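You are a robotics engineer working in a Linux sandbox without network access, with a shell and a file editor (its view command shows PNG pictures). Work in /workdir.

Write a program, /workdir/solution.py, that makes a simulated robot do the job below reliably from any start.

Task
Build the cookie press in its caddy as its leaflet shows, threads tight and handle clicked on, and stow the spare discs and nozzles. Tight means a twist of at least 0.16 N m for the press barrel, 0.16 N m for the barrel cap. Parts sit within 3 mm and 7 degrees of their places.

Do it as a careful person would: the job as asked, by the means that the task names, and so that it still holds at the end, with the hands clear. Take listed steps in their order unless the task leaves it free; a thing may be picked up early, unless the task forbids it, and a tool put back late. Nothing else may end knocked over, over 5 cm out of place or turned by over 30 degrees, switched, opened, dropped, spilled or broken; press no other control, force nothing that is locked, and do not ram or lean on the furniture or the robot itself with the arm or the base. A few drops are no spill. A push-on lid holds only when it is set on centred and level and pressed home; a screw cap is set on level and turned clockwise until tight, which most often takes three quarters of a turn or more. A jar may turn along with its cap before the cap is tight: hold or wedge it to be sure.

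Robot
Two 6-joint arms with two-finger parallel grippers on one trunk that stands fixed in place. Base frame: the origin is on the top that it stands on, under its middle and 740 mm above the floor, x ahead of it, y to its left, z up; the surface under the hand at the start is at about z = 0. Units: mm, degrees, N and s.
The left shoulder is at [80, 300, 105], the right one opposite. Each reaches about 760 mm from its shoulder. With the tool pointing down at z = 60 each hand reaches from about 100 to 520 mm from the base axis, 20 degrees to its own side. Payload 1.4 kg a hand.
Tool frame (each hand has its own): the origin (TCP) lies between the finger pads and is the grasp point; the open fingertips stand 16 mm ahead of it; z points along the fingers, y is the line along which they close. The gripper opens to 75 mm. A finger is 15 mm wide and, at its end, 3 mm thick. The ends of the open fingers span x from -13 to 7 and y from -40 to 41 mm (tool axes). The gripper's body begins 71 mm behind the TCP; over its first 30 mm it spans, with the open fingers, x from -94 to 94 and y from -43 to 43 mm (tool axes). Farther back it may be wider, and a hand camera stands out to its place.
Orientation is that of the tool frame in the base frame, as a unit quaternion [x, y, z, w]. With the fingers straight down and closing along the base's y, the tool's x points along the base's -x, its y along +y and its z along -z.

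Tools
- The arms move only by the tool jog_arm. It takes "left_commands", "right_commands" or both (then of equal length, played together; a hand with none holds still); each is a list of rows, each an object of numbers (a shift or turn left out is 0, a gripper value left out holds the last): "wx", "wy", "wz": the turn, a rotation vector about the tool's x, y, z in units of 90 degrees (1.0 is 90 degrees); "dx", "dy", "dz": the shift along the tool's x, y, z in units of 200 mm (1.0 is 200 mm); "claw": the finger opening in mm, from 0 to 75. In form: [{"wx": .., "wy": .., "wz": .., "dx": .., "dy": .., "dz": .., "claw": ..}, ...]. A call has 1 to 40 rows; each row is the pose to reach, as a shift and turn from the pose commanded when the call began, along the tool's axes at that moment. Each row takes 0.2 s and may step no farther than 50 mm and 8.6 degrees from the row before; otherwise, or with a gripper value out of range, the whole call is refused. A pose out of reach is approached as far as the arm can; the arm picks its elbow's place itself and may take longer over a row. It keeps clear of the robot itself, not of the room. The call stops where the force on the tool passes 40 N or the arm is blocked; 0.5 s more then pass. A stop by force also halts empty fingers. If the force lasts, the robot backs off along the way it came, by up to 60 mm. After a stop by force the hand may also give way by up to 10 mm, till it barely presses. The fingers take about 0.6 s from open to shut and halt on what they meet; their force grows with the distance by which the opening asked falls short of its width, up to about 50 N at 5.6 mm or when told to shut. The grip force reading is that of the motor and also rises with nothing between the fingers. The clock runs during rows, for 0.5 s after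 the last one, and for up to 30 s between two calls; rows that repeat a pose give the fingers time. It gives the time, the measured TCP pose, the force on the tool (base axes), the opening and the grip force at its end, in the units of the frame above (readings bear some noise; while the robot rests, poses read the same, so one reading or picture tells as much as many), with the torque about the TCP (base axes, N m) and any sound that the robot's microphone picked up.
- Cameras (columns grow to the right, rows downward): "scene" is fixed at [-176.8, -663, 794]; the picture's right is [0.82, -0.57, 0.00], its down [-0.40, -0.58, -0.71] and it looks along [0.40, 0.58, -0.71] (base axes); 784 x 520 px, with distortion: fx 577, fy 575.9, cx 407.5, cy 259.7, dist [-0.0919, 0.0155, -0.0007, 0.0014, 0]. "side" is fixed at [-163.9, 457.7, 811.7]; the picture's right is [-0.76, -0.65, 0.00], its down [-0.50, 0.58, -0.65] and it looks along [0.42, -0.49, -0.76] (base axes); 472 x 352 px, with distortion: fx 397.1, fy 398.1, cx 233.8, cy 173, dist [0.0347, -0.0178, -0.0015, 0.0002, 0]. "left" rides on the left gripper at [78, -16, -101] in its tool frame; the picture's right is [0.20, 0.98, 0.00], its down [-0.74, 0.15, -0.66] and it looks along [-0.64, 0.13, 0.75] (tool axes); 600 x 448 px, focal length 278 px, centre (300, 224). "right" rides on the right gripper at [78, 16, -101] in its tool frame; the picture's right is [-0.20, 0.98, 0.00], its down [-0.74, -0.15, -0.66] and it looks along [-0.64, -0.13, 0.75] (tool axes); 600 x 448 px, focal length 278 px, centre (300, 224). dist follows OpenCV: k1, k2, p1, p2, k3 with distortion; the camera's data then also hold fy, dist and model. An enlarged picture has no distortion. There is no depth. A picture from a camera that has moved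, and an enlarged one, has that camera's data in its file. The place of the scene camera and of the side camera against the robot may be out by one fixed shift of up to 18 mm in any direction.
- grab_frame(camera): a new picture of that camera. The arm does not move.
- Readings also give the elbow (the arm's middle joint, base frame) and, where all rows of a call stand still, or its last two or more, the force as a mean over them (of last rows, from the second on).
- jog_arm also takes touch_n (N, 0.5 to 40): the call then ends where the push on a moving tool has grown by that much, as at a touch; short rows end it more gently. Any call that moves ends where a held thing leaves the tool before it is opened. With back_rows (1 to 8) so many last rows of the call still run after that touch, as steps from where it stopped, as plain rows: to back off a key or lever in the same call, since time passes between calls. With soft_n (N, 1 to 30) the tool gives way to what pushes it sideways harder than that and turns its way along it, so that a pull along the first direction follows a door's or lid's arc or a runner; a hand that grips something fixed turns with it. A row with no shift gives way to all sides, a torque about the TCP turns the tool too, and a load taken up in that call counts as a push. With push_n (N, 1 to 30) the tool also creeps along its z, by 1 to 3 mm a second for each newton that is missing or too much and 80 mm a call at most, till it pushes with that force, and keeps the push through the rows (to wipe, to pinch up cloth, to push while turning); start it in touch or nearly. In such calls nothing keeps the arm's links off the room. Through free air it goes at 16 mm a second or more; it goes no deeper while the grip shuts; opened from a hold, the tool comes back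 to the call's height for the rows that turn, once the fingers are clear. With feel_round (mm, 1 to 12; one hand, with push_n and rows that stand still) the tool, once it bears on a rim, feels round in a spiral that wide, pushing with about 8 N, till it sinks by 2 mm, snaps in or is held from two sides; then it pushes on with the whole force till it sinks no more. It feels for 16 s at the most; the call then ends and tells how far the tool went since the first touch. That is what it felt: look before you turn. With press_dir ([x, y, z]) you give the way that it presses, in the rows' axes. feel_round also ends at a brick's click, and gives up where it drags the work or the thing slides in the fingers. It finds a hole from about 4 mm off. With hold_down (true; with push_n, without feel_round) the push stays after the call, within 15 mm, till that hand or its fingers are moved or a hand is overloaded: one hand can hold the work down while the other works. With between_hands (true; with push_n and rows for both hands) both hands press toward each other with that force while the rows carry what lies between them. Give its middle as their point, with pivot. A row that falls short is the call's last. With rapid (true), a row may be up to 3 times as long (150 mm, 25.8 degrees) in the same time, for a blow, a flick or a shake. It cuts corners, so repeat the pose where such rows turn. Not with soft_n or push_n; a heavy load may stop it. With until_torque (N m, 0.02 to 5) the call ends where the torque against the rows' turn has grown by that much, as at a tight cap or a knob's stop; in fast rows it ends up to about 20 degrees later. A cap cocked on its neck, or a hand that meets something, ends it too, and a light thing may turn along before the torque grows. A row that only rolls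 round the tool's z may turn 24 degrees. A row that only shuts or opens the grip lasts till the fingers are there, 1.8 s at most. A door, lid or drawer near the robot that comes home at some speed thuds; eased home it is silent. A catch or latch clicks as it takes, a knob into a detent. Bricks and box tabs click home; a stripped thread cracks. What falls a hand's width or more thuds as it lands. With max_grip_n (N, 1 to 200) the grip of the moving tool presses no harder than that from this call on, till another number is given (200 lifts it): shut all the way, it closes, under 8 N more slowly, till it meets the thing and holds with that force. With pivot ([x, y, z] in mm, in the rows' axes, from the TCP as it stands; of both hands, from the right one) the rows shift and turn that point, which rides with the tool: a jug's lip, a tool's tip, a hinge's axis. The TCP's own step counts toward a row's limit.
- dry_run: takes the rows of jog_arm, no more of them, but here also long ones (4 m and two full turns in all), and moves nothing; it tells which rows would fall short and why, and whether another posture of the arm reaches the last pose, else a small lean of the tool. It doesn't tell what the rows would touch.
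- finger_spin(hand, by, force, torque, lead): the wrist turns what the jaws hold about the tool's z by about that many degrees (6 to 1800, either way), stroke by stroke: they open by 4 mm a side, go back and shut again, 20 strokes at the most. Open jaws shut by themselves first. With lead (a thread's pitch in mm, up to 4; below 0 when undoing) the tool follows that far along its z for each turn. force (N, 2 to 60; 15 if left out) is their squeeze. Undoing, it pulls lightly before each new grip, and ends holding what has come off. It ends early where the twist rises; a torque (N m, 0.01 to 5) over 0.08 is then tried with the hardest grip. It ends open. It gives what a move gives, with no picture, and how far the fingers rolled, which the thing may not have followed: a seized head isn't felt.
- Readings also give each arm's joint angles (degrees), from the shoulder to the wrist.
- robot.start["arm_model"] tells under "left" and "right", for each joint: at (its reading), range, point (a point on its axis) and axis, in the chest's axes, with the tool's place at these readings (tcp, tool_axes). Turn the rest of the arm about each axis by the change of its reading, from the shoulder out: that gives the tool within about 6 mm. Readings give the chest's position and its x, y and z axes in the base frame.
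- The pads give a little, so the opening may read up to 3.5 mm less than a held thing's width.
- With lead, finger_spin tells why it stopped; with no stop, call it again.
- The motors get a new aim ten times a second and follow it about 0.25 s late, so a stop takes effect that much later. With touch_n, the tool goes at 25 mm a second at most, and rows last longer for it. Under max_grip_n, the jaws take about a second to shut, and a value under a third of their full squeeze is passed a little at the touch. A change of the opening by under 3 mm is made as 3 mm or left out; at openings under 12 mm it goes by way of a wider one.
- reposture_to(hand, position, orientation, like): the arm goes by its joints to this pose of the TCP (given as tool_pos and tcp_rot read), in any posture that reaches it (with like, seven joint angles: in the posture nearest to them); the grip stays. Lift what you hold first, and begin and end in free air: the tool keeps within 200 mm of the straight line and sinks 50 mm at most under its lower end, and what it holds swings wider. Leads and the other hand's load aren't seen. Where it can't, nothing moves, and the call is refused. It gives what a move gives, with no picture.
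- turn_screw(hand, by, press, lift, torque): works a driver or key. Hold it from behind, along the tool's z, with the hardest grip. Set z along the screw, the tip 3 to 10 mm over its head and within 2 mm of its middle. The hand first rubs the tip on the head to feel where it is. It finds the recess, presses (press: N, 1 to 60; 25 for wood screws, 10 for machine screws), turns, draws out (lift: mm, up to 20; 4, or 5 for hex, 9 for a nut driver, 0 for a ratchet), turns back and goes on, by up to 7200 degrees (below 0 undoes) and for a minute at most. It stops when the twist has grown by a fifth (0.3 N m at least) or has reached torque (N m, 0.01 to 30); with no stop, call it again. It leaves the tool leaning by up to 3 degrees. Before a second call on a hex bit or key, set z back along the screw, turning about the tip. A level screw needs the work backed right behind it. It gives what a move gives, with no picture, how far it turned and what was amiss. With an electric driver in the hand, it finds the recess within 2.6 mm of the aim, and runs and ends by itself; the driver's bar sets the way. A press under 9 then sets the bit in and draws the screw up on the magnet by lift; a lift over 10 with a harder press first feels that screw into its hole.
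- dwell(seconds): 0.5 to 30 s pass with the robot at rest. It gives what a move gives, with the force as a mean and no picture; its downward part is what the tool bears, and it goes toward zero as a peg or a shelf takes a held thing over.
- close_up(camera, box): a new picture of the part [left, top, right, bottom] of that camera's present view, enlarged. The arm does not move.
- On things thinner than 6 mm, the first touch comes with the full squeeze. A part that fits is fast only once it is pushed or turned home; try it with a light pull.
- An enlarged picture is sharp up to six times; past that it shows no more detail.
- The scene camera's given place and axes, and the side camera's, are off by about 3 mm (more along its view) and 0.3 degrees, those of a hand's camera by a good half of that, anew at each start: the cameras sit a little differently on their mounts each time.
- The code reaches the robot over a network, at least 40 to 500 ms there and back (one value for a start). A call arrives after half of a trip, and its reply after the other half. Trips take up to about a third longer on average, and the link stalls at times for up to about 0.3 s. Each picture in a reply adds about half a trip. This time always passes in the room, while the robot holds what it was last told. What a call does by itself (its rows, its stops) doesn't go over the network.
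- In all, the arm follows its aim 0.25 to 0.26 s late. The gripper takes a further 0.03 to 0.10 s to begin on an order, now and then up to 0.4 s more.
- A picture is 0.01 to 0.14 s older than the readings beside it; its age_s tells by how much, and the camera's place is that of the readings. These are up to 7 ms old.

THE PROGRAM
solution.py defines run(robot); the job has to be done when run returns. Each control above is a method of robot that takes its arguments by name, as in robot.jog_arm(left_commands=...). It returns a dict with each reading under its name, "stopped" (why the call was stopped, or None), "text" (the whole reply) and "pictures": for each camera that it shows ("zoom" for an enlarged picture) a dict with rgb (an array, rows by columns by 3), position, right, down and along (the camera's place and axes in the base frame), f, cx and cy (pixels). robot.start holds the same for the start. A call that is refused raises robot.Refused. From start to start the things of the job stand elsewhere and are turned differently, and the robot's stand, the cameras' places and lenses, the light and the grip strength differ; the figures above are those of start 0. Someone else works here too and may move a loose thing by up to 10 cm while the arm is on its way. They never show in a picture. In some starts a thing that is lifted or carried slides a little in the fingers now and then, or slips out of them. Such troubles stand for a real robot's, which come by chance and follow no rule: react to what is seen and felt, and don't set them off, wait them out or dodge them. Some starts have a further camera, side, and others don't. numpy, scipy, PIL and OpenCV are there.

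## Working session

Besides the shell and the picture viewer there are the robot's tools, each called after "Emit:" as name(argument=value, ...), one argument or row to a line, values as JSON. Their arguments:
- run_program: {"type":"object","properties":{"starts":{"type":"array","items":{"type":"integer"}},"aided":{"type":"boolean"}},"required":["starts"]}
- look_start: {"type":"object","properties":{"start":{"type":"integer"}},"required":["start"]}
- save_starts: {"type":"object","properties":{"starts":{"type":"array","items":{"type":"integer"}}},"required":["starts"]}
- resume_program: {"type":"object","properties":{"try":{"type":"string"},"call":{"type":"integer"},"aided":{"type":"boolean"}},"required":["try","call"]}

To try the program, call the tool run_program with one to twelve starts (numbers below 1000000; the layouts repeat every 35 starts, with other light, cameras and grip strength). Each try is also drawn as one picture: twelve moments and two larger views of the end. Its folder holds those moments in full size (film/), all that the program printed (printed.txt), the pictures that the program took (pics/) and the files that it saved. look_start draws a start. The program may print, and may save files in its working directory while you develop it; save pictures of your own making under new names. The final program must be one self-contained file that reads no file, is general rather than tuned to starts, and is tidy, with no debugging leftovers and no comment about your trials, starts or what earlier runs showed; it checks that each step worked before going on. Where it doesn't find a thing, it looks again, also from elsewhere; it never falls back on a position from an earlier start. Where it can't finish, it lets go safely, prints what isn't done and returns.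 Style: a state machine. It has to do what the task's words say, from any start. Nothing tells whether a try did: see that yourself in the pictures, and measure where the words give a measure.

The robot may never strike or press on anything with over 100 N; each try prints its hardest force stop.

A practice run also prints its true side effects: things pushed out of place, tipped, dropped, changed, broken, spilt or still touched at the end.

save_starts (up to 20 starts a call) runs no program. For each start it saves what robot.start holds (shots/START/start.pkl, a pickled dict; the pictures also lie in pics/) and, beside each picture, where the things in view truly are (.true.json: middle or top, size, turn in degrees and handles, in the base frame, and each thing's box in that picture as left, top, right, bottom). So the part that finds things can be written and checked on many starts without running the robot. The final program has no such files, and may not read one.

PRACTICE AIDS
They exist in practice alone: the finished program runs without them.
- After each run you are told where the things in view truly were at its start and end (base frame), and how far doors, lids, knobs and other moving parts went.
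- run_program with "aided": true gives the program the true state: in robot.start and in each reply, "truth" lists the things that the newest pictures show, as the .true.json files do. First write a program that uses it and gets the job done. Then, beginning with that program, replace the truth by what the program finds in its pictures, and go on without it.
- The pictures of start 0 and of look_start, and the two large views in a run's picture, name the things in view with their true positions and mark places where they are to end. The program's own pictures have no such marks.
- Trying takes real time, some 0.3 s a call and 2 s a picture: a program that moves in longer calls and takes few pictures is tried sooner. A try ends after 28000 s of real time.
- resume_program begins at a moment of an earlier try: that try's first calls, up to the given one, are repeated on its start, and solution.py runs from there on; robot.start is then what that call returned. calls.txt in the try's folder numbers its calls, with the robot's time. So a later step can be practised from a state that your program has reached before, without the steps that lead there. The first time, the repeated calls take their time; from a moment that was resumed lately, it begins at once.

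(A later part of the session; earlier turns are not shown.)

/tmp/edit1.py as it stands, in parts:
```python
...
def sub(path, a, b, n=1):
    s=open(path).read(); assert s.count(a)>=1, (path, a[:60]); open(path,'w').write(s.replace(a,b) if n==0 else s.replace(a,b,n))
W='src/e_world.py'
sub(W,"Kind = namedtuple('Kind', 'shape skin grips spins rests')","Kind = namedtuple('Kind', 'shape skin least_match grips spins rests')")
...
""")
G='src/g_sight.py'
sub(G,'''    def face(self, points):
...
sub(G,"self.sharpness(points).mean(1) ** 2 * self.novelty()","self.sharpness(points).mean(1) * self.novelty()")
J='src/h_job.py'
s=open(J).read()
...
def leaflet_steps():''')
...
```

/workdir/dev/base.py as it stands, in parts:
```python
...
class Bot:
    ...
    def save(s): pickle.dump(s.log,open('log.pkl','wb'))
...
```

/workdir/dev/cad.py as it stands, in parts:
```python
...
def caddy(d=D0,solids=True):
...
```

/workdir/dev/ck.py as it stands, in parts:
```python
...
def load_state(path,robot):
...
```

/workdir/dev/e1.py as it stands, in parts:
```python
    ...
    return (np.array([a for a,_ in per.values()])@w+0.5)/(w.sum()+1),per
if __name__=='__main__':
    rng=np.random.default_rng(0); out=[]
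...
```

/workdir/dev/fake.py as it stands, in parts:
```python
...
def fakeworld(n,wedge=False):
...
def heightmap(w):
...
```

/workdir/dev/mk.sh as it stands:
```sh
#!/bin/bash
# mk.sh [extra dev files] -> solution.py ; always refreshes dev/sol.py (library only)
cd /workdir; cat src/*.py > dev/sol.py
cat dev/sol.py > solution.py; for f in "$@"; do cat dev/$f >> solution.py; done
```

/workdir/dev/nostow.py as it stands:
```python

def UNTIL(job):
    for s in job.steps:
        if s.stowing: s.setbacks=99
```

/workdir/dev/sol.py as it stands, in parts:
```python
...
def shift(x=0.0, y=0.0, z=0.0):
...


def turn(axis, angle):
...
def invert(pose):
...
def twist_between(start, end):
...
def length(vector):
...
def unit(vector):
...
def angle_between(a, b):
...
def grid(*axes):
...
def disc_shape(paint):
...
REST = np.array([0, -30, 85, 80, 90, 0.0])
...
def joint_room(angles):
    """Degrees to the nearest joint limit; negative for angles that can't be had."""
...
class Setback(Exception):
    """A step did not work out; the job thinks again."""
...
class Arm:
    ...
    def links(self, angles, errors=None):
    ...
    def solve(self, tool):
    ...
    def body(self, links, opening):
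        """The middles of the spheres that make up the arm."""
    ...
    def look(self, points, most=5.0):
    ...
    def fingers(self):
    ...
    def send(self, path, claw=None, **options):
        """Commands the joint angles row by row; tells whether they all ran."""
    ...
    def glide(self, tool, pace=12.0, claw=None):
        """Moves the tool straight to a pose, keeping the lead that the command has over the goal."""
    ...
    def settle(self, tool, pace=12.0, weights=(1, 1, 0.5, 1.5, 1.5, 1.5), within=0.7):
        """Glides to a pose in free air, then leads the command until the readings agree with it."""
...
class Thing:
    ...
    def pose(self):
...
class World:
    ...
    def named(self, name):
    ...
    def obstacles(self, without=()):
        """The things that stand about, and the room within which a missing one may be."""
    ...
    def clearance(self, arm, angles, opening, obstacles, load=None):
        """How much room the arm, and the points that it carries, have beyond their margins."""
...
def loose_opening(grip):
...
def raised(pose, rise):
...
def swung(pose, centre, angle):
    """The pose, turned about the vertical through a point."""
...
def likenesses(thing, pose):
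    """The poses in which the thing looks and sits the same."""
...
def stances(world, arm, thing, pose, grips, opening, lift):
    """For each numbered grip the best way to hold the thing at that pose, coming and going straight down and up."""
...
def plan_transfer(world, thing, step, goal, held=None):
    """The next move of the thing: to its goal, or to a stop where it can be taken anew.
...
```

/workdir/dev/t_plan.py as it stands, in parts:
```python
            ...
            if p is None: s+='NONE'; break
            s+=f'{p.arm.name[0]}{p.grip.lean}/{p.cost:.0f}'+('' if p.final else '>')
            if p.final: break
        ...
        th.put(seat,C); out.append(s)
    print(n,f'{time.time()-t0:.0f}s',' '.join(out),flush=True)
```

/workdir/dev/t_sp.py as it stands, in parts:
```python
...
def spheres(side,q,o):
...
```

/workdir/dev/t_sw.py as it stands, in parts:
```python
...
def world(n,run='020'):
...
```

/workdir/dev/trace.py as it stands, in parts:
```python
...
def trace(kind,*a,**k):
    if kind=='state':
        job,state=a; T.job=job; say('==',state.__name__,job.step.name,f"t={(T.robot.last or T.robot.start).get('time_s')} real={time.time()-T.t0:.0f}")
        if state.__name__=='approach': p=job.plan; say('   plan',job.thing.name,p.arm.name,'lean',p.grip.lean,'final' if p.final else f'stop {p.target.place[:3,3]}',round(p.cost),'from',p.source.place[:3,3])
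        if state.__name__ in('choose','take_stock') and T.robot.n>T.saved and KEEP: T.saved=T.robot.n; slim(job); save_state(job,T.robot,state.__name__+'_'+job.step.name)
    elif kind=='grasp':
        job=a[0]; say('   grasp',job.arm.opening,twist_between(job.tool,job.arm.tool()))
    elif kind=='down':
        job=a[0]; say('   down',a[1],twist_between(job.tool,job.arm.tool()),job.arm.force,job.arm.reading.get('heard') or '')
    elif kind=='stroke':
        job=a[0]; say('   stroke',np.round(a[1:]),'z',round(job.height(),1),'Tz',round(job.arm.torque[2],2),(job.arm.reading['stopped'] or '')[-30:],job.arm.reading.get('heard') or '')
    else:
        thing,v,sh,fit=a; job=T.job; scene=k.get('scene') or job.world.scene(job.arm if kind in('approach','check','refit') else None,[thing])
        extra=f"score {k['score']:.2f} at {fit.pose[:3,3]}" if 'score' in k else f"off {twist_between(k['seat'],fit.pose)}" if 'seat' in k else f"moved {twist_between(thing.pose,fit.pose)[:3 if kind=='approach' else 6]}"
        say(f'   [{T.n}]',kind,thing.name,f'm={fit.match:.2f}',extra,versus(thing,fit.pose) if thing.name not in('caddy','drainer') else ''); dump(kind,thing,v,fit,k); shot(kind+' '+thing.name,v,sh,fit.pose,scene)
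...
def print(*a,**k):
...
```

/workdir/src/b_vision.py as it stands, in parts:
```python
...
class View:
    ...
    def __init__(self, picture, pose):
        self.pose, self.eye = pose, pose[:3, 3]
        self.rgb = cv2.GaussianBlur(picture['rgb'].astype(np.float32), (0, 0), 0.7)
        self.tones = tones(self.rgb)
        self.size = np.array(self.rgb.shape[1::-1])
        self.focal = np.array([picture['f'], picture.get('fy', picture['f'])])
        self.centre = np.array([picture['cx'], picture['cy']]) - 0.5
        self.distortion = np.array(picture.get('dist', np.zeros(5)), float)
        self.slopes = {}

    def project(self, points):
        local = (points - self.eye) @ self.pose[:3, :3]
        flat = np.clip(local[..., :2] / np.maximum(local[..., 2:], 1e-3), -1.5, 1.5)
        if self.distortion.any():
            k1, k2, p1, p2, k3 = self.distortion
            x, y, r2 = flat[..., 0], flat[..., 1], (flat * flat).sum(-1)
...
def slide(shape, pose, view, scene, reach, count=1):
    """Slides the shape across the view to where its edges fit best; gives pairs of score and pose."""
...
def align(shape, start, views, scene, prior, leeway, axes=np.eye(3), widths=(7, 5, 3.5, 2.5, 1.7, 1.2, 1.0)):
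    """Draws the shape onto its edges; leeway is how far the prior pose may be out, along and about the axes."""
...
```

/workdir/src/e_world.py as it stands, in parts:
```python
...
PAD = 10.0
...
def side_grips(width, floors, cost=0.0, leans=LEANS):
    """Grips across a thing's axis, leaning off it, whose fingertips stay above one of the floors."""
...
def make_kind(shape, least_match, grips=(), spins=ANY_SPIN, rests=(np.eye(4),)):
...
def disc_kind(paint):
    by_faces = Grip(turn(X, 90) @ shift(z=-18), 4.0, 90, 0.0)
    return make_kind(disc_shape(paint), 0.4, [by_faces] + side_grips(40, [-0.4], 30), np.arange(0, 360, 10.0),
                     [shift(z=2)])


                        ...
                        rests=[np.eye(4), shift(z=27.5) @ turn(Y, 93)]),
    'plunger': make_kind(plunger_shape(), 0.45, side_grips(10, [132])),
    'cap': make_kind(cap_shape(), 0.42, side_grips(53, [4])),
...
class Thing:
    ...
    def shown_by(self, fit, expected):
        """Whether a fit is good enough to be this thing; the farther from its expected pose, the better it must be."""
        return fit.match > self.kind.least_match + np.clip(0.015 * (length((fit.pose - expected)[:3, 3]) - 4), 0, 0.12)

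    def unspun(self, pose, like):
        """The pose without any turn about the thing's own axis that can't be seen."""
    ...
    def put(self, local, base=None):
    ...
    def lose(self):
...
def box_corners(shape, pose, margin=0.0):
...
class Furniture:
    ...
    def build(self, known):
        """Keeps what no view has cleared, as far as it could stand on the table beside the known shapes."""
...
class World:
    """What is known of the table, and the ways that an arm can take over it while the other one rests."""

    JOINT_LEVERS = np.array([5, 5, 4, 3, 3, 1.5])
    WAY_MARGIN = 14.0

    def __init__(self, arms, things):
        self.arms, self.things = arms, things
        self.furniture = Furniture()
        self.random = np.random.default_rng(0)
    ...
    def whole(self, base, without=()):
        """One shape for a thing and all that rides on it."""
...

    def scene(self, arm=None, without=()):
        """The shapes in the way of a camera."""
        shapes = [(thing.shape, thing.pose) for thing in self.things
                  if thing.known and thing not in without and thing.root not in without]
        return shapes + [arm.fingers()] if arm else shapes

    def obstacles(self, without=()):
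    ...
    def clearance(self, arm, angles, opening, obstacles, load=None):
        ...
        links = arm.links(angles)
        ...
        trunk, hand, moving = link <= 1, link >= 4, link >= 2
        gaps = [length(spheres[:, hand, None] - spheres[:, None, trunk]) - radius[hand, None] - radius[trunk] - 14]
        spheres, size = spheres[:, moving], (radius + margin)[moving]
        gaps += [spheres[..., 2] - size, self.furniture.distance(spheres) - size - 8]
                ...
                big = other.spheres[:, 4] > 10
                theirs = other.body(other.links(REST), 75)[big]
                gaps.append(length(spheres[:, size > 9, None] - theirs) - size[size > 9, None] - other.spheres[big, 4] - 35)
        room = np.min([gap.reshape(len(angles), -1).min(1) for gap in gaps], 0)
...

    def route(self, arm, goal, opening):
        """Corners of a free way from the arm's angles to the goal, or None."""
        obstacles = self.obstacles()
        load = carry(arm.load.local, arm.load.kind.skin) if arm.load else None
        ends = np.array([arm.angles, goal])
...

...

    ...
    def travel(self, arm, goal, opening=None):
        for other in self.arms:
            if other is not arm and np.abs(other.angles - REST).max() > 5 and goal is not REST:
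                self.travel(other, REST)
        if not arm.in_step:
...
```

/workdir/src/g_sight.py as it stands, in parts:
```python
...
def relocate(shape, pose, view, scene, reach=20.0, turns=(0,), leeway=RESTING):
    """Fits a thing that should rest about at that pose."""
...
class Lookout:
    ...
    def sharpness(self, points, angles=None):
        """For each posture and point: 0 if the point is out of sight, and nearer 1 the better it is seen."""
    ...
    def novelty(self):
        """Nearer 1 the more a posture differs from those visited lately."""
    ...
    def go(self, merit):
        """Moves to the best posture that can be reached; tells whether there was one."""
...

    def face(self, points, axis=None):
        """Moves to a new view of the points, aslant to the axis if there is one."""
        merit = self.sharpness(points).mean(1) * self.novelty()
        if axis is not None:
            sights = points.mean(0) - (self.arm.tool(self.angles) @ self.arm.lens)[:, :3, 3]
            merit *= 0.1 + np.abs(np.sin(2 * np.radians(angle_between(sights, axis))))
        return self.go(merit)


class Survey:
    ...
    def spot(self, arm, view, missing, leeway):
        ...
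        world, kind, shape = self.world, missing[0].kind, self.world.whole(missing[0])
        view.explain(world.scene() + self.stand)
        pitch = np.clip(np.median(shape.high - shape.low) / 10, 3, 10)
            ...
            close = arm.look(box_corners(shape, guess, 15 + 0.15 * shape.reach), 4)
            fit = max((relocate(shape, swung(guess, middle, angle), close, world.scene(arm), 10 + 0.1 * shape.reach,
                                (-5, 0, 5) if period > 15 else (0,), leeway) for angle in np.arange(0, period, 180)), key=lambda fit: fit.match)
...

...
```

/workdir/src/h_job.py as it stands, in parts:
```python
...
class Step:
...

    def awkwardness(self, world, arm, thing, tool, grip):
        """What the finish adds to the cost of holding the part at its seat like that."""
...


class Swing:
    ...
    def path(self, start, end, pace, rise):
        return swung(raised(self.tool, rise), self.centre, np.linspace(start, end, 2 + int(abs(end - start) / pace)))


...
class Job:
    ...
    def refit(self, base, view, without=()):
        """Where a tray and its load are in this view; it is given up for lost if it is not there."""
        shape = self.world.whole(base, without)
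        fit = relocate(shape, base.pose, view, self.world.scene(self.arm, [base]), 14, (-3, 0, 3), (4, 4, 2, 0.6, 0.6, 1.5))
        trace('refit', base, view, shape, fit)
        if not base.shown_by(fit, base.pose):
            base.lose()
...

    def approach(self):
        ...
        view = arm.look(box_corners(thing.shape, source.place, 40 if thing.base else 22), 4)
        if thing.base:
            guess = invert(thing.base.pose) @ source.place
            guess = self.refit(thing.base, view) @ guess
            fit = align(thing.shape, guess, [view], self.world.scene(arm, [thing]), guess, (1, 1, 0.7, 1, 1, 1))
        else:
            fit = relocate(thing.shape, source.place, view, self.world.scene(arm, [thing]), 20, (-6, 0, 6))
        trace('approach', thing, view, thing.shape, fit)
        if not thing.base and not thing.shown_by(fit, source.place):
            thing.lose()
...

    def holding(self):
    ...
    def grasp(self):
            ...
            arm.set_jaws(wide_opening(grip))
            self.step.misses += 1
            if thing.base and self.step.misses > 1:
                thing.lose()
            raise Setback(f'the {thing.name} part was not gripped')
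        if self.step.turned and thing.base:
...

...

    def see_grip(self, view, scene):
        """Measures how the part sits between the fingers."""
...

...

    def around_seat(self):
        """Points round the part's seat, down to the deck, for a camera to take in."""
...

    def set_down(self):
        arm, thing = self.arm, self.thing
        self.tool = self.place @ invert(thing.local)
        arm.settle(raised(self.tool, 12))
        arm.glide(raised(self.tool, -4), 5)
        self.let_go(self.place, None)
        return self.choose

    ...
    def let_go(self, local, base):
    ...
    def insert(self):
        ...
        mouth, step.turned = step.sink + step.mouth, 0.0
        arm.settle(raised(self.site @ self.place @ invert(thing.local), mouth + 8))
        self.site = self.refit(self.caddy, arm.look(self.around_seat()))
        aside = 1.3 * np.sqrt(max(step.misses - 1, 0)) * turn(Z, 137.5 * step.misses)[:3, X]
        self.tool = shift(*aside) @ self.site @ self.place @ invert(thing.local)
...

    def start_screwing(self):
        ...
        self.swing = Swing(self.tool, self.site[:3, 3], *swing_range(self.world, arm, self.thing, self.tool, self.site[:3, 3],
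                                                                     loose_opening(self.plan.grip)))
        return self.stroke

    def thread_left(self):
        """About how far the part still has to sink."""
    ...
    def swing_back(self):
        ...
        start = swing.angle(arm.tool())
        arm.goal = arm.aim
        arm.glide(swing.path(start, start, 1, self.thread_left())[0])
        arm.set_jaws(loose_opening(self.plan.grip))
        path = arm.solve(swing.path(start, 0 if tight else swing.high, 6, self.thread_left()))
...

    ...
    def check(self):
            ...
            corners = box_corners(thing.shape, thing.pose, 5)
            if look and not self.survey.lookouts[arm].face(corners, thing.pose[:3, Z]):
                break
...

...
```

View /workdir/dev/m.png

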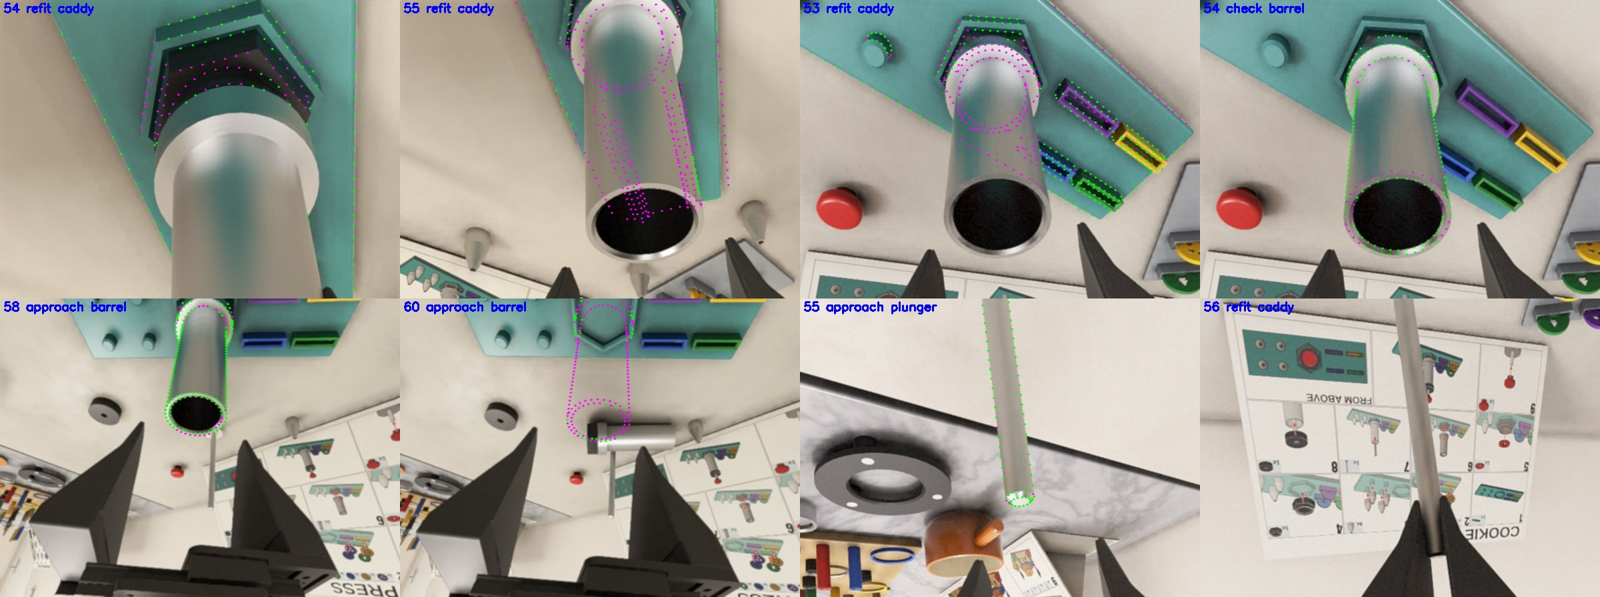

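```bash
cd /workdir/dev; cat fake.py; ls ../runs/023_start2/ck*; cat > ld.py <<'EOF'
import sys,glob,os
os.environ['OMP_NUM_THREADS']='1'
import numpy as np
src=''.join(open(f).read() for f in sorted(glob.glob('/workdir/src/*.py')))+open('/workdir/dev/ck.py').read()
exec(src,globals())
def trace(*a,**k): pass
np.set_printoptions(suppress=True,linewidth=200,precision=1)
class R0:
    n=0
def ck(run,n): return load_state(f'/workdir/runs/{run}/ck_{n}_*',R0())
EOF
grep -E 'spot' ../runs/023_start2/log.txt | cut -c1-110 | sed 's/  */ /g' | head -30
```

```text
from util import *
import time
NAMES={'cookie press caddy':'caddy','six-sided foot ring':'ring','plunger':'plunger','icing nozzle':'nozzle','press barrel':'barrel','barrel cap':'cap','plunger handle':'handle','disc drainer':'drainer',**{c+' pattern disc':c for c in('red',*SLOTS)}}
def truepose(t):
    k=NAMES[t['name']]; c=np.array(t['centre']); R=turn(Z,t['yaw'])
    if k in SLOTS or k=='red': return shift(*c)@R@turn(X,t['tilt'])
    if k=='drainer': return shift(c[0],c[1],0)@R
    return shift(*c)@R@turn(Y,t['tilt'])@shift(z=-t['size'][2]/2)
def truths(s):
    out=[]
    for f in glob.glob(f'/workdir/shots/{s}/pics/*.true.json'):
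        for t in json.load(open(f))['things']:
            if not any(o['name']==t['name'] and o['centre']==t['centre'] for o in out): out.append(t)
    return out
class FakeRobot:
    def __init__(s,n): s.start=pickle.load(open(f'/workdir/shots/{n}/start.pkl','rb'))
def fakeworld(n,wedge=False):
    r=FakeRobot(n); arms=[Arm(r,'left',1),Arm(r,'right',-1)]; things=[]
    for t in truths(n):
        if t['name'] in NAMES and NAMES[t['name']]!='drainer': th=Thing(NAMES[t['name']]); th.put(truepose(t)); things.append(th)
    red=[t for t in things if t.name=='red'][0]; d=Thing('drainer'); d.put(red.pose@shift(0,45,-18)); things.append(d)
    w=World(arms,things); F=w.furniture; P=F.places; cy=[t for t in things if t.name=='caddy'][0].pose[1,3]
    if wedge: F.seen_through=~((np.abs(P[...,1]-cy)<215)&(P[...,2]<270)&behind_backdrop(P)); F.build()
    for a in arms: a.angles=a.goal=a.aim=REST.copy()
    return w
def heightmap(w):
    F=w.furniture; H=((F.field==0)[...,:32]*np.arange(1,33)).max(-1)*10; H=H[::-1,::-1][10:100]
    im=cv2.applyColorMap(np.clip(H*0.85,0,255).astype(np.uint8),cv2.COLORMAP_JET)[...,::-1].copy(); im[H==0]=255; im=cv2.resize(im,None,fx=3.5,fy=3.5,interpolation=cv2.INTER_NEAREST)
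    for t in w.things:
        if t.known:
            c=carry(t.pose,t.kind.skin if t.name not in('caddy','drainer') else rectangle(*t.shape.high[:2],0))
            cv2.polylines(im,[cv2.convexHull((np.c_[1095-c[:,1],745-c[:,0]]*0.35).astype(np.int32))],True,(0,0,0))
    return im
../runs/023_start2/ck_103_choose_ring.pkl
../runs/023_start2/ck_113_choose_ring.pkl
../runs/023_start2/ck_118_choose_ring.pkl
../runs/023_start2/ck_124_choose_ring.pkl
../runs/023_start2/ck_30_take_stock_green.pkl
../runs/023_start2/ck_69_choose_green.pkl
../runs/023_start2/ck_74_choose_ring.pkl
../runs/023_start2/ck_83_choose_ring.pkl
../runs/023_start2/ck_89_choose_ring.pkl
../runs/023_start2/ck_95_choose_ring.pkl
7 [0] spot caddy m=0.67 score 0.40 at [ 199.8 -113. 7. ] 
33 [11] spot drainer m=0.64 score 0.43 at [360.9 177.6 -3.4] 
34 [12] spot ring m=0.66 score 0.34 at [ 149.8 -371.9 -1.6] err [-0.9 -0.7 -1.6] tilt 0 incaddy [ 139.3 -
35 [13] spot barrel m=0.75 score 0.27 at [ 465.4 -150.4 27.8] err [-0.5 0.2 -0.5] tilt 93 incaddy [199.9
36 [14] spot plunger m=0.76 score 0.35 at [397. -26.8 0.9] err [ 0.3 -0.7 0.9] tilt 0 incaddy [ 95.1 19
37 [15] spot nozzle m=0.70 score 0.59 at [501.7 243.3 -0.5] err [ 3.2 0.1 -0.5] tilt 0 incaddy [ -6.6 463
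38 [16] spot nozzle m=0.71 score 0.51 at [330.6 56.2 -0.3] err [ 1.6 -0.3 -0.3] tilt 0 incaddy [-10. 211
39 [17] spot nozzle m=0.79 score 0.50 at [180.4 115.5 0.5] err [1. 0.8 0.5] tilt 0 incaddy [-160.6 155.
45 [18] spot nozzle m=0.50 score 0.30 at [ 649.2 -162.3 0.1] err [ 320.2 -218.7 0.1] tilt 0 incaddy [
49 [19] spot cap m=0.83 score 0.69 at [ 385.1 -427.5 -2.5] err [-1.3 -2.5 -2.5] tilt 0 incaddy [ 351.6 -1
50 [20] spot handle m=0.62 score 0.51 at [ 385.7 -319.2 -3. ] err [-0.4 -2.2 -3.5] tilt 0 incaddy [280. 
54 [21] spot nozzle m=0.26 score 0.26 at [ 206.2 -302.7 -0.2] err [-122.9 -359.2 -0.2] tilt 0 incaddy [
58 [22] spot nozzle m=0.80 score 0.59 at [225. 309.1 0.1] err [3. 1.9 0.1] tilt 0 incaddy [-256.3 328.
```

```bash
cd /workdir/dev; cat > n1.py <<'EOF'
from ld import *
import ld
from PIL import Image
import fake
job=ck('023_start2',124); w=job.world
th=w.named('ring')[0]; step=job.step; goal=job.caddy.pose@step.seat
grips=dict(enumerate(th.kind.grips))
for arm in w.arms:
    print(arm.name,'src',{grips[n].lean:round(s.cost) for n,s in stances(w,arm,th,th.pose,grips,wide_opening,40).items()})
    print(arm.name,'dst',{grips[n].lean:round(s.cost) for n,s in stances(w,arm,th,goal,grips,loose_opening,29).items()})
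arm=w.arms[1]
for n,g in grips.items():
    tools=likenesses(th,th.pose)@g.pose; ang=arm.solve(tools); ok=joint_room(ang)>2
    if ok.any(): print(g.lean,ang[ok].round(0)[:2].tolist(),w.clearance(arm,ang[ok],75,w.obstacles([th])),w.clearance(arm,ang[ok],75,[]))
print(th.pose[:3,3])
Image.fromarray(fake.heightmap(w)).save('m.png')
EOF
python n1.py
```

```text
left src {}
left dst {0: 11, 10: 9, 20: 9, 30: 9, 40: 10, 50: 11, -15: 14, -30: 16, -45: 21}
right src {}
right dst {0: 6, 10: 7, 20: 10, 30: 13, 40: 18, 50: 20, -15: 7, -30: 11}
0 [[-32.0, -21.0, 144.0, 55.0, 90.0, -12.0], [-18.0, -29.0, 148.0, 58.0, 90.0, -58.0]] [-50.04 -22.58 -25.6   -2.05] [-50.04 -22.58 -25.6   -2.05]
10 [[-36.0, -34.0, 149.0, 53.0, 87.0, -16.0], [-31.0, -34.0, 149.0, 60.0, 81.0, -71.0]] [-62.15 -26.08 -28.15  -4.49] [-62.15 -26.08 -28.15  -4.49]
20 [[-41.0, -47.0, 153.0, 52.0, 82.0, -20.0], [-46.0, -34.0, 149.0, 63.0, 70.0, -86.0]] [-58.92 -26.69 -27.24 -16.18] [-58.92 -26.69 -27.24 -16.18]
30 [[-52.0, -60.0, 157.0, 54.0, 74.0, -28.0], [-61.0, -30.0, 148.0, 67.0, 62.0, -103.0]] [-47.38 -26.89 -27.74] [-47.38 -26.89 -27.74]
40 [[-70.0, -69.0, 160.0, 59.0, 59.0, -44.0], [4.0, -52.0, 157.0, 64.0, 129.0, 81.0]] [-48.01 -35.63] [-48.01 -35.63]
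50 [[-101.0, -64.0, 162.0, 72.0, 40.0, -79.0], [25.0, -40.0, 159.0, 72.0, 139.0, 111.0]] [-48.84 -38.4 ] [-48.84 -38.4 ]
-15 [[-29.0, -4.0, 136.0, 60.0, 93.0, -8.0], [-4.0, -16.0, 145.0, 59.0, 101.0, -43.0]] [-23.49 -14.03 -52.06 -23.99 -32.59] [-23.49 -14.03 -52.06 -23.99 -32.59]
-30 [[-27.0, 12.0, 128.0, 67.0, 95.0, -5.0], [5.0, -0.0, 141.0, 61.0, 108.0, -32.0]] [ -4.91  -2.14 -51.61 -69.25 -18.01 -61.66] [ -4.91  -2.14 -51.61 -69.25 -18.01 -61.66]
-45 [[-26.0, 27.0, 120.0, 75.0, 97.0, -3.0], [10.0, 16.0, 136.0, 65.0, 113.0, -22.0]] [ -1.96  -1.96 -50.91  -7.52 -64.  ] [ -1.96  -1.96 -50.91  -7.52 -64.  ]
-60 [[-25.0, 41.0, 114.0, 83.0, 98.0, -0.0], [12.0, 33.0, 131.0, 71.0, 116.0, -13.0]] [-30.02 -29.35 -51.67 -29.35 -63.98] [-29.35 -29.35 -51.67 -29.35 -63.98]
[ 149.83 -371.88    0.  ]
```

View /workdir/dev/m.png

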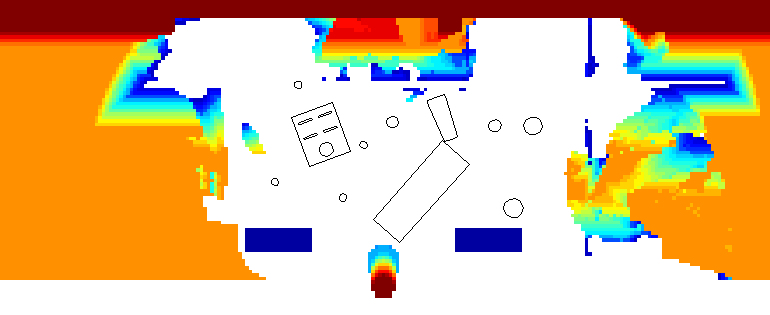

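```bash
cd /workdir; cat > /tmp/edit2.py <<'EOF'
exec(open('/tmp/edit1.py').read().split("W='src")[0])
W='src/e_world.py'
sub(W,"""        gaps = [length(spheres[:, hand, None] - spheres[:, None, trunk]) - radius[hand, None] - radius[trunk] - 14]
""","""        own = length(spheres[:, hand, None] - spheres[:, None, trunk]) - radius[hand, None] - radius[trunk]
        gaps = [np.maximum(own - 11, (own - 5) / 3)]
""")
sub(W,"""                theirs = other.body(other.links(REST), 75)[big]
""","""                theirs = other.body(other.links(other.angles if other.load and not arm.load else REST), 75)[big]
""")
sub(W,"""            if other is not arm and np.abs(other.angles - REST).max() > 5 and goal is not REST:
""","""            if other is not arm and not other.load and np.abs(other.angles - REST).max() > 5 and goal is not REST:
""")
sub(W,"""        obstacles = self.obstacles()
        load = carry""","""        obstacles = self.obstacles() + [(other.load.shape, other.load.pose) for other in self.arms
                                        if other.load and other is not arm]
        load = carry""")
sub(W,"other.angles if other.load and not arm.load else REST","other.angles if other.load else REST")
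sub(W,"over it while the other one rests.","over it while the other one rests or holds a part.")
EOF
python /tmp/edit2.py; cd dev; cat > n2.py <<'EOF'
from ld import *
import pickle,json,time
exec(open('fake.py').read().split('\n',1)[1].replace('F.build()','F.build([])'))
def sim(n,verbose=True):
    w=fakeworld(n,True); caddy=w.named('caddy')[0]; placed=[]; out=[]
    for step in leaflet_steps():
        goal=caddy.pose@step.seat; things=sorted([t for t in w.named(step.name) if t not in placed],key=lambda t:length(t.middle-goal[:3,3]))
        if not things: out.append('?'); continue
        th=things[0]; s=''; t0=time.time()
        for k in range(5):
            p=plan_transfer(w,th,step,goal)
            if p is None: s+='NONE'; break
            s+=f'{p.arm.name[0]}{p.grip.lean}' + ('' if p.final else '>')
            if p.final: break
            th.put(p.target.place)
        if 'NONE' in s or '>' in s or p.cost>90 or step.name in('plunger','cap','handle'): out.append(f'{step.name[:3]}:{s}'+(f'({p.cost:.0f})' if p and p.cost>60 else '')+(f' {time.time()-t0:.0f}s' if time.time()-t0>8 else ''))
        th.put(step.seat,caddy); placed.append(th)
    print(n,' '.join(out),flush=True)
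if __name__=='__main__':
    for n in map(int,sys.argv[1:]): sim(n)
EOF
export OMP_NUM_THREADS=1 OPENBLAS_NUM_THREADS=1; (python n2.py $(seq 0 2 34) > a.txt 2>&1 & python n2.py $(seq 1 2 34) > b.txt 2>&1; wait); cat a.txt b.txt | sort -n
```

```text
0 noz:l0>r0 noz:l0>r0 bar:r-60>r10 plu:r40 cap:r30 han:r30
1 bar:r90>r50>r10 16s plu:r40 cap:r0>r30 han:r30
2 bar:l-45>r10 plu:r40 cap:r30 han:r30
3 bar:r-45>r20 plu:r40 cap:l30 han:r30
4 bar:r-60>r20 plu:r40 cap:l30 han:r30
5 bar:r60>r20 plu:r40 cap:r30 han:r30
6 noz:NONE bar:r50>r20 plu:r40 cap:r30 han:r30
7 ? bar:r90>r60>r20 16s plu:l40 cap:r30 han:r30
8 bar:r-60>r10 plu:r50 cap:r30 han:r30
9 bar:l-60>r10 plu:r40 cap:r30 han:r30
10 bar:r70>r10 plu:l50 cap:r30 han:r30
11 bar:r-90>r50>r10 16s plu:r40 cap:r-15>r30 han:r30
12 bar:l-45>l20 plu:r50 cap:l30 han:r30
13 bar:r-45>r20 plu:l40 cap:r0>r30 han:r30
14 bar:r-45>r20 plu:r40 cap:l30 han:r30
15 bar:r-45>r10 plu:r40 cap:r30 han:l40
16 noz:NONE bar:l-45>r20 8s plu:r40 cap:r30 han:r30
17 bar:r50>r20 8s plu:r40 cap:l30 han:r30
18 bar:r-45>r20 plu:l40 cap:l30 han:r30
19 bar:l50>l10 9s plu:l40 cap:l30 han:l40
20 bar:r60>r10 plu:r40 cap:r30 han:r30
21 bar:r90>r50>l30 21s plu:l40 cap:r40 han:l30
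22 bar:l-60>r10 plu:r40 cap:r0>r30 han:r30
23 bar:r110>r60>r10 15s plu:r40 cap:r30 han:r30
24 bar:r-45>r10 plu:r40 cap:r30 han:r30
25 noz:NONE bar:r-45>r20 plu:r50 cap:r30 han:r30
26 bar:r60>r10 plu:r40 cap:r30 han:r30
27 bar:r-45>r10 plu:r60 cap:r30 han:r30
28 bar:r-60>r10 plu:NONE cap:r30 han:r30
29 noz:l0>r0 bar:r90>r60>r10 16s plu:r50 cap:r30 han:r30
30 bar:r-45>r20 plu:r40 cap:l30 han:r30
31 bar:r90>r50>r20 18s plu:r40 cap:l30 han:r30
32 noz:l20>r0 noz:l0>r0 bar:r-45>r10 plu:r40 cap:r30 han:r30
33 bar:r60>r10 plu:r40 cap:r30 han:r30
34 bar:r90>r60>r20 14s plu:r30>r40 cap:r30 han:r30
```

```bash
cd /workdir/dev; grep -E '^(6|16|25|28) ' lay.txt | cut -c1-330; cat > n3.py <<'EOF'
from n2 import *
for n,name in((6,'nozzle'),(16,'nozzle'),(25,'nozzle'),(28,'plunger')):
    w=fakeworld(n,True)
    for th in w.named(name):
        grips=dict(enumerate(th.kind.grips))
        if any(stances(w,a,th,th.pose,grips,wide_opening,40) for a in w.arms) and name=='nozzle': continue
        print(n,name,th.pose[:3,3],[{grips[k].lean:round(s.cost) for k,s in stances(w,a,th,th.pose,grips,wide_opening,40).items()} for a in w.arms])
        for arm in w.arms:
          for k,g in grips.items():
            tools=likenesses(th,th.pose)@g.pose; ang=arm.solve(tools); ok=(joint_room(ang)>2)&(joint_room(arm.solve(raised(tools,55)))>2)
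            if ok.any(): print('  ',arm.name,g.lean,ok.sum(),w.clearance(arm,ang[ok],46,w.obstacles([th])).max().round(1),w.clearance(arm,ang[ok],46,[]).max().round(1))
EOF
python n3.py
```

```text
6 True cap(529,-371) blue(387,220) caddy(337,-72 y17 t0) disc drainer(383,192 y-88 t0) green(434,162) N(114,-1) N(291,95) N(411,52) N(615,175) plunger(431,-233) hdl(192,-415) barrel(179,-232 y121 t93) purple(432,222) red(338,190 y-88 t0) ring(267,-498) yellow(389,160)
16 True cap(116,-25) blue(379,232) caddy(339,-49 y-101 t0) disc drainer(375,203 y-88 t0) green(427,173) N(185,229) N(257,247) N(268,348) N(595,183) plunger(203,-428) hdl(347,-347) barrel(214,-54 y71 t93) purple(424,233) red(331,201 y-88 t0) ring(442,-411) yellow(382,172)
25 True cap(295,-138) blue(370,341) caddy(228,85 y13 t0) disc drainer(368,313 y-84 t0) green(420,286) N(194,275) N(225,228) N(226,481) N(558,261) plunger(364,-407) hdl(282,-330) barrel(459,-281 y139 t93) purple(415,346) red(323,308 y-84 t0) ring(177,-229) yellow(376,282)
28 True cap(239,-337) blue(380,167) caddy(309,-103 y-94 t0) drilled rail(350,390) green(422,104) N(181,-56) N(191,139) N(257,169) N(400,272) plunger(136,-353) hdl(476,-381) barrel(350,-359 y131 t93) purple(425,164) red(329,141 y-94 t0) ring(444,-101) yellow(377,107)
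6 nozzle [615. 175.   0.] [{}, {}]
   left 30 4 -27.7 -27.7
   left 40 7 -20.0 -20.0
   left 50 8 -5.9 -5.9
   left 60 9 -31.0 -31.0
   left 70 9 -55.9 -55.9
   left -30 1 -47.3 -47.3
   left -45 1 -10.0 -10.0
   left -60 1 -37.4 -37.4
   right 70 3 -55.9 -55.9
16 nozzle [595. 183.   0.] [{}, {}]
   left 30 6 -34.0 -34.0
   left 40 8 -25.0 -25.0
   left 50 9 -5.9 -5.9
   left 60 10 -31.0 -31.0
   left 70 10 -55.9 -55.9
   left -30 1 -25.2 -25.2
   left -45 2 -10.0 -10.0
   left -60 2 -37.4 -37.4
   right 70 3 -55.9 -55.9
25 nozzle [558. 261.   0.] [{}, {}]
   left 20 9 -42.2 -42.2
   left 30 10 -34.0 -34.0
   left 40 11 -25.0 -25.0
   left 50 11 -19.7 -18.5
   left 60 11 -31.0 -31.0
   left 70 10 -55.9 -55.9
   left -15 3 -34.0 -34.0
   left -30 4 -34.0 -34.0
   left -45 4 -23.1 -23.1
   left -60 4 -37.4 -37.4
28 plunger [ 136. -353.    0.] [{}, {}]
   left 60 2 -41.1 -41.1
   left 70 5 -27.2 -27.2
   right 40 1 -3.2 -3.2
```

```bash
cd /workdir; cat > /tmp/edit3.py <<'EOF'
exec(open('/tmp/edit1.py').read().split("W='src")[0])
W='src/e_world.py'; G='src/g_sight.py'; J='src/h_job.py'; V='src/b_vision.py'
sub(W,"side_grips(10, [132])","side_grips(10, [132, 100, 60])")
sub(W,'''        return fit.match > self.kind.least_match + np.clip(0.015 * (length((fit.pose - expected)[:3, 3]) - 4), 0, 0.12)
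''','''        distance = length((fit.pose - expected)[:3, 3])
        return fit.match > self.kind.least_match + np.clip(0.015 * (distance - 4), 0, 0.12)
''')
sub(W,"make_kind(disc_shape(paint), 0.4, [by_faces]","make_kind(disc_shape(paint), 0.4 if paint == 'red' else 0.3, [by_faces]")
sub(V,'''        self.slopes = {}

''','''        self.slopes = {}

    def move(self, by):
        self.pose = by @ self.pose
        self.eye = self.pose[:3, 3]

''')
sub(G,'''    def face(self, points, axis=None):
        """Moves to a new view of the points, aslant to the axis if there is one."""
        merit = self.sharpness(points).mean(1) * self.novelty()
        if axis is not None:
            sights = points.mean(0) - (self.arm.tool(self.angles) @ self.arm.lens)[:, :3, 3]
            merit *= 0.1 + np.abs(np.sin(2 * np.radians(angle_between(sights, axis))))
        return self.go(merit)
''','''    def face(self, points, axes=()):
        """Moves to a new view of the points, aslant to the axes and past an arm that holds something."""
        merit = self.sharpness(points).mean(1) * self.novelty()
        sights = unit((self.arm.tool(self.angles) @ self.arm.lens)[:, :3, 3] - points.mean(0))
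        for axis in axes:
            merit *= 0.1 + np.abs(np.sin(2 * np.radians(angle_between(sights, axis))))
        for other in self.world.arms:
            if other.load and other is not self.arm:
                balls = other.body(other.links(other.angles), other.opening) - points.mean(0)
                beside = np.sqrt(np.maximum(length(balls) ** 2 - np.maximum(sights @ balls.T, 0) ** 2, 0))
                merit *= np.clip((beside - other.spheres[:, 4])[:, other.spheres[:, 4] > 10].min(1) / 25, 0.02, 1)
        return self.go(merit)
''')
sub(J,'''        shape = self.world.whole(base, without)
        fit = relocate(shape, base.pose, view, self.world.scene(self.arm, [base]), 14, (-3, 0, 3), (4, 4, 2, 0.6, 0.6, 1.5))
''','''        shape = self.world.whole(base, without)
        scene = self.world.scene([base]) + [(thing.shape, thing.pose) for thing in without]
        fit = relocate(shape, base.pose, view, scene, 14, (-3, 0, 3), (4, 4, 2, 0.6, 0.6, 1.5))
''')
sub(W,'''    def scene(self, arm=None, without=()):
        """The shapes in the way of a camera."""
        shapes = [(thing.shape, thing.pose) for thing in self.things
                  if thing.known and thing not in without and thing.root not in without]
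        return shapes + [arm.fingers()] if arm else shapes
''','''    def shapes(self, without=()):
        return [(thing.shape, thing.pose) for thing in self.things
                if thing.known and thing not in without and thing.root not in without]

    def scene(self, without=()):
        """The shapes that may be in the way of a camera."""
        return self.shapes(without) + [arm.fingers() for arm in self.arms]
''')
sub(J,"self.world.scene(arm, [thing])","self.world.scene([thing])",0)
sub(G,"world.scene() + self.stand","world.shapes() + self.stand",0)
sub(G,"world.scene(arm)","world.scene()")
sub('dev/trace.py',"job.world.scene(job.arm if kind in('approach','check','refit') else None,[thing])","job.world.scene([thing])")
sub(J,"        if not thing.base and not thing.shown_by(fit, source.place):","        if not thing.shown_by(fit, guess):")
sub(J,'''        if thing.base:
            guess = invert(thing.base.pose) @ source.place
''','''        guess = source.place
        if thing.base:
            guess = invert(thing.base.pose) @ guess
''')
sub(J,"relocate(thing.shape, source.place, view,","relocate(thing.shape, guess, view,")
sub(J,'''            self.step.misses += 1
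            if thing.base and self.step.misses > 1:
                thing.lose()
''','''            if self.step.setbacks > 1:
                thing.lose()
''')
sub(J,"face(corners, thing.pose[:3, Z])","face(corners, [thing.pose[:3, Z]])")
s=open(J).read()
a=s.index("    def see_grip(self"); b=s.index("    def around_seat(self)")
s=s[:a]+'''    def see_grip(self, views, leeway):
        """Measures how the part sits between the fingers, and searches more widely if it seems to have slid."""
        thing, tool, scene = self.thing, self.arm.tool(), self.world.scene([self.thing])
        fit = align(thing.shape, thing.pose, views, scene, thing.pose, leeway, tool[:3, :3])
        trace('in hand', thing, views[-1], thing.shape, fit, scene=scene)
        if fit.match < 0.62:
            pads = tool @ shift(z=PAD)
            starts = [slide(thing.shape, pads @ turn(Y, angle) @ invert(pads) @ thing.pose, views[0], scene, 14)[0]
                      for angle in range(-30, 31, 5)]
            start = max(starts, key=lambda found: found[0])[1]
            prior = shift(*-tool[:3, Y] * ((start - thing.pose)[:3, 3] @ tool[:3, Y])) @ start
            slid = align(thing.shape, start, views, scene, prior, np.maximum(leeway, (8, 0, 8, 0, 8, 0)), tool[:3, :3])
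            trace('slid', thing, views[0], thing.shape, slid, scene=scene)
            fit = slid if slid.match > fit.match + 0.12 else fit
        if fit.match > 0.35:
            thing.put(invert(tool) @ thing.unspun(fit.pose, thing.pose), self.arm)

    def bring(self):
        """Carries the part over its place and looks at both."""
        arm, thing, plan, step = self.arm, self.thing, self.plan, self.step
        self.world.travel(arm, arm.solve(raised(plan.target.place @ plan.grip.pose, plan.target.rise)))
        if not self.holding():
            raise Setback(f'the {thing.name} part has left the hand')
        self.site, self.place = self.caddy.pose, invert(self.caddy.pose) @ plan.target.place
        if plan.final and step.needs_witness():
            return self.witness
        corners = box_corners(thing.shape, thing.pose, 12)
        view = arm.look(np.vstack([corners, self.around_seat()]) if plan.final else corners)
        if plan.final:
            self.site = self.refit(self.caddy, view)
        self.see_grip([view], (2.5, 0.7, 2.5, 0.7, 2.5, 0.7))
        return self.replan if self.has_slid() else self.insert if plan.final else self.set_down

    def witness(self):
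        """The other hand looks from two sides at how the part hangs over its mate."""
        helper = next(arm for arm in self.arms if arm is not self.arm)
        mouth = raised(self.site @ self.step.seat, self.step.sink + self.step.mouth)[:3, 3]
        points, views = mouth + grid([-40, 40], [-40, 40], [-35, 55]), []
        for _ in range(2):
            if self.survey.lookouts[helper].face(points, [self.site[:3, Z]] + [view.eye - mouth for view in views]):
                views.append(helper.look(points))
                views[-1].move(self.site @ invert(self.refit(self.caddy, views[-1])))
                self.caddy.put(self.site)
        self.world.travel(helper, REST)
        if views:
            self.see_grip(views, (4, 4, 3, 1.5, 2.5, 1.5))
        return self.replan if self.has_slid() else self.insert

    def has_slid(self):
        slid = twist_between(self.plan.grip.pose, invert(self.thing.local))
        return max(length(slid[:3]), length(slid[3:])) > 7

'''+s[b:]
s=s.replace('''        self.tool = self.place @ invert(thing.local)
        arm.settle(raised(self.tool, 12))
        arm.glide(raised(self.tool, -4), 5)
        self.let_go(self.place, None)
''','''        self.tool = self.plan.target.place @ invert(thing.local)
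        arm.settle(raised(self.tool, 12), within=1.5)
        arm.glide(raised(self.tool, -4), 5)
        self.let_go(self.plan.target.place, None)
''')
s=s.replace('''        arm.settle(raised(self.site @ self.place @ invert(thing.local), mouth + 8))
        self.site = self.refit(self.caddy, arm.look(self.around_seat()))
''','''        arm.settle(raised(self.site @ self.place @ invert(thing.local), mouth + 8), within=1.5)
        if not step.needs_witness():
            self.site = self.refit(self.caddy, arm.look(self.around_seat()))
''')
s=s.replace('''    def awkwardness(self''','''    def needs_witness(self):
        """Whether the hand's own camera won't do: the part is too long for it, or has missed before."""
        return self.mouth > 100 or self.misses > 0

    def awkwardness(self''')
s=s.replace('''loose_opening(self.plan.grip)))
        return self.stroke
''','''loose_opening(self.plan.grip)))
        arm.send([arm.solve(raised(self.tool, self.thread_left() - 7))] * 2)
        return self.stroke
''')
s=s.replace('''        arm.goal = arm.aim
        arm.glide(swing.path(start, start, 1, self.thread_left())[0])
''','''        arm.goal = arm.aim
        arm.glide(swing.path(start, start, 1, self.thread_left())[-1])
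''')
s=s.replace('''        return swung(raised(self.tool, rise), self.centre, np.linspace(start, end, 2 + int(abs(end - start) / pace)))
''','''        angles = np.linspace(start, end, 2 + int(abs(end - start) / pace))[1:]
        return swung(raised(self.tool, rise), self.centre, angles)
''')
open(J,'w').write(s)
EOF
python /tmp/edit3.py; grep -n "scene(" src/*.py | cut -c1-150; sed -i 's/if look and not self.survey/if look and not self.survey/' src/h_job.py; dev/mk.sh ck.py trace.py nostow.py; python -c "import solution"
```

```text
src/e_world.py:189:    def scene(self, without=()):
src/g_sight.py:153:            fit = max((relocate(shape, swung(guess, middle, angle), close, world.scene(), 10 + 0.1 * shape.reach,
src/h_job.py:179:        scene = self.world.scene([base]) + [(thing.shape, thing.pose) for thing in without]
src/h_job.py:197:            fit = align(thing.shape, guess, [view], self.world.scene([thing]), guess, (1, 1, 0.7, 1, 1, 1))
src/h_job.py:199:            fit = relocate(thing.shape, guess, view, self.world.scene([thing]), 20, (-6, 0, 6))
src/h_job.py:267:        thing, tool, scene = self.thing, self.arm.tool(), self.world.scene([self.thing])
src/h_job.py:450:            fit = align(thing.shape, seat, [view], self.world.scene([thing]), seat, (2, 2, 3, 3, 3, 3))
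```

```bash
cd /workdir; dev/mk.sh ck.py trace.py
```

```text
(no output)
```

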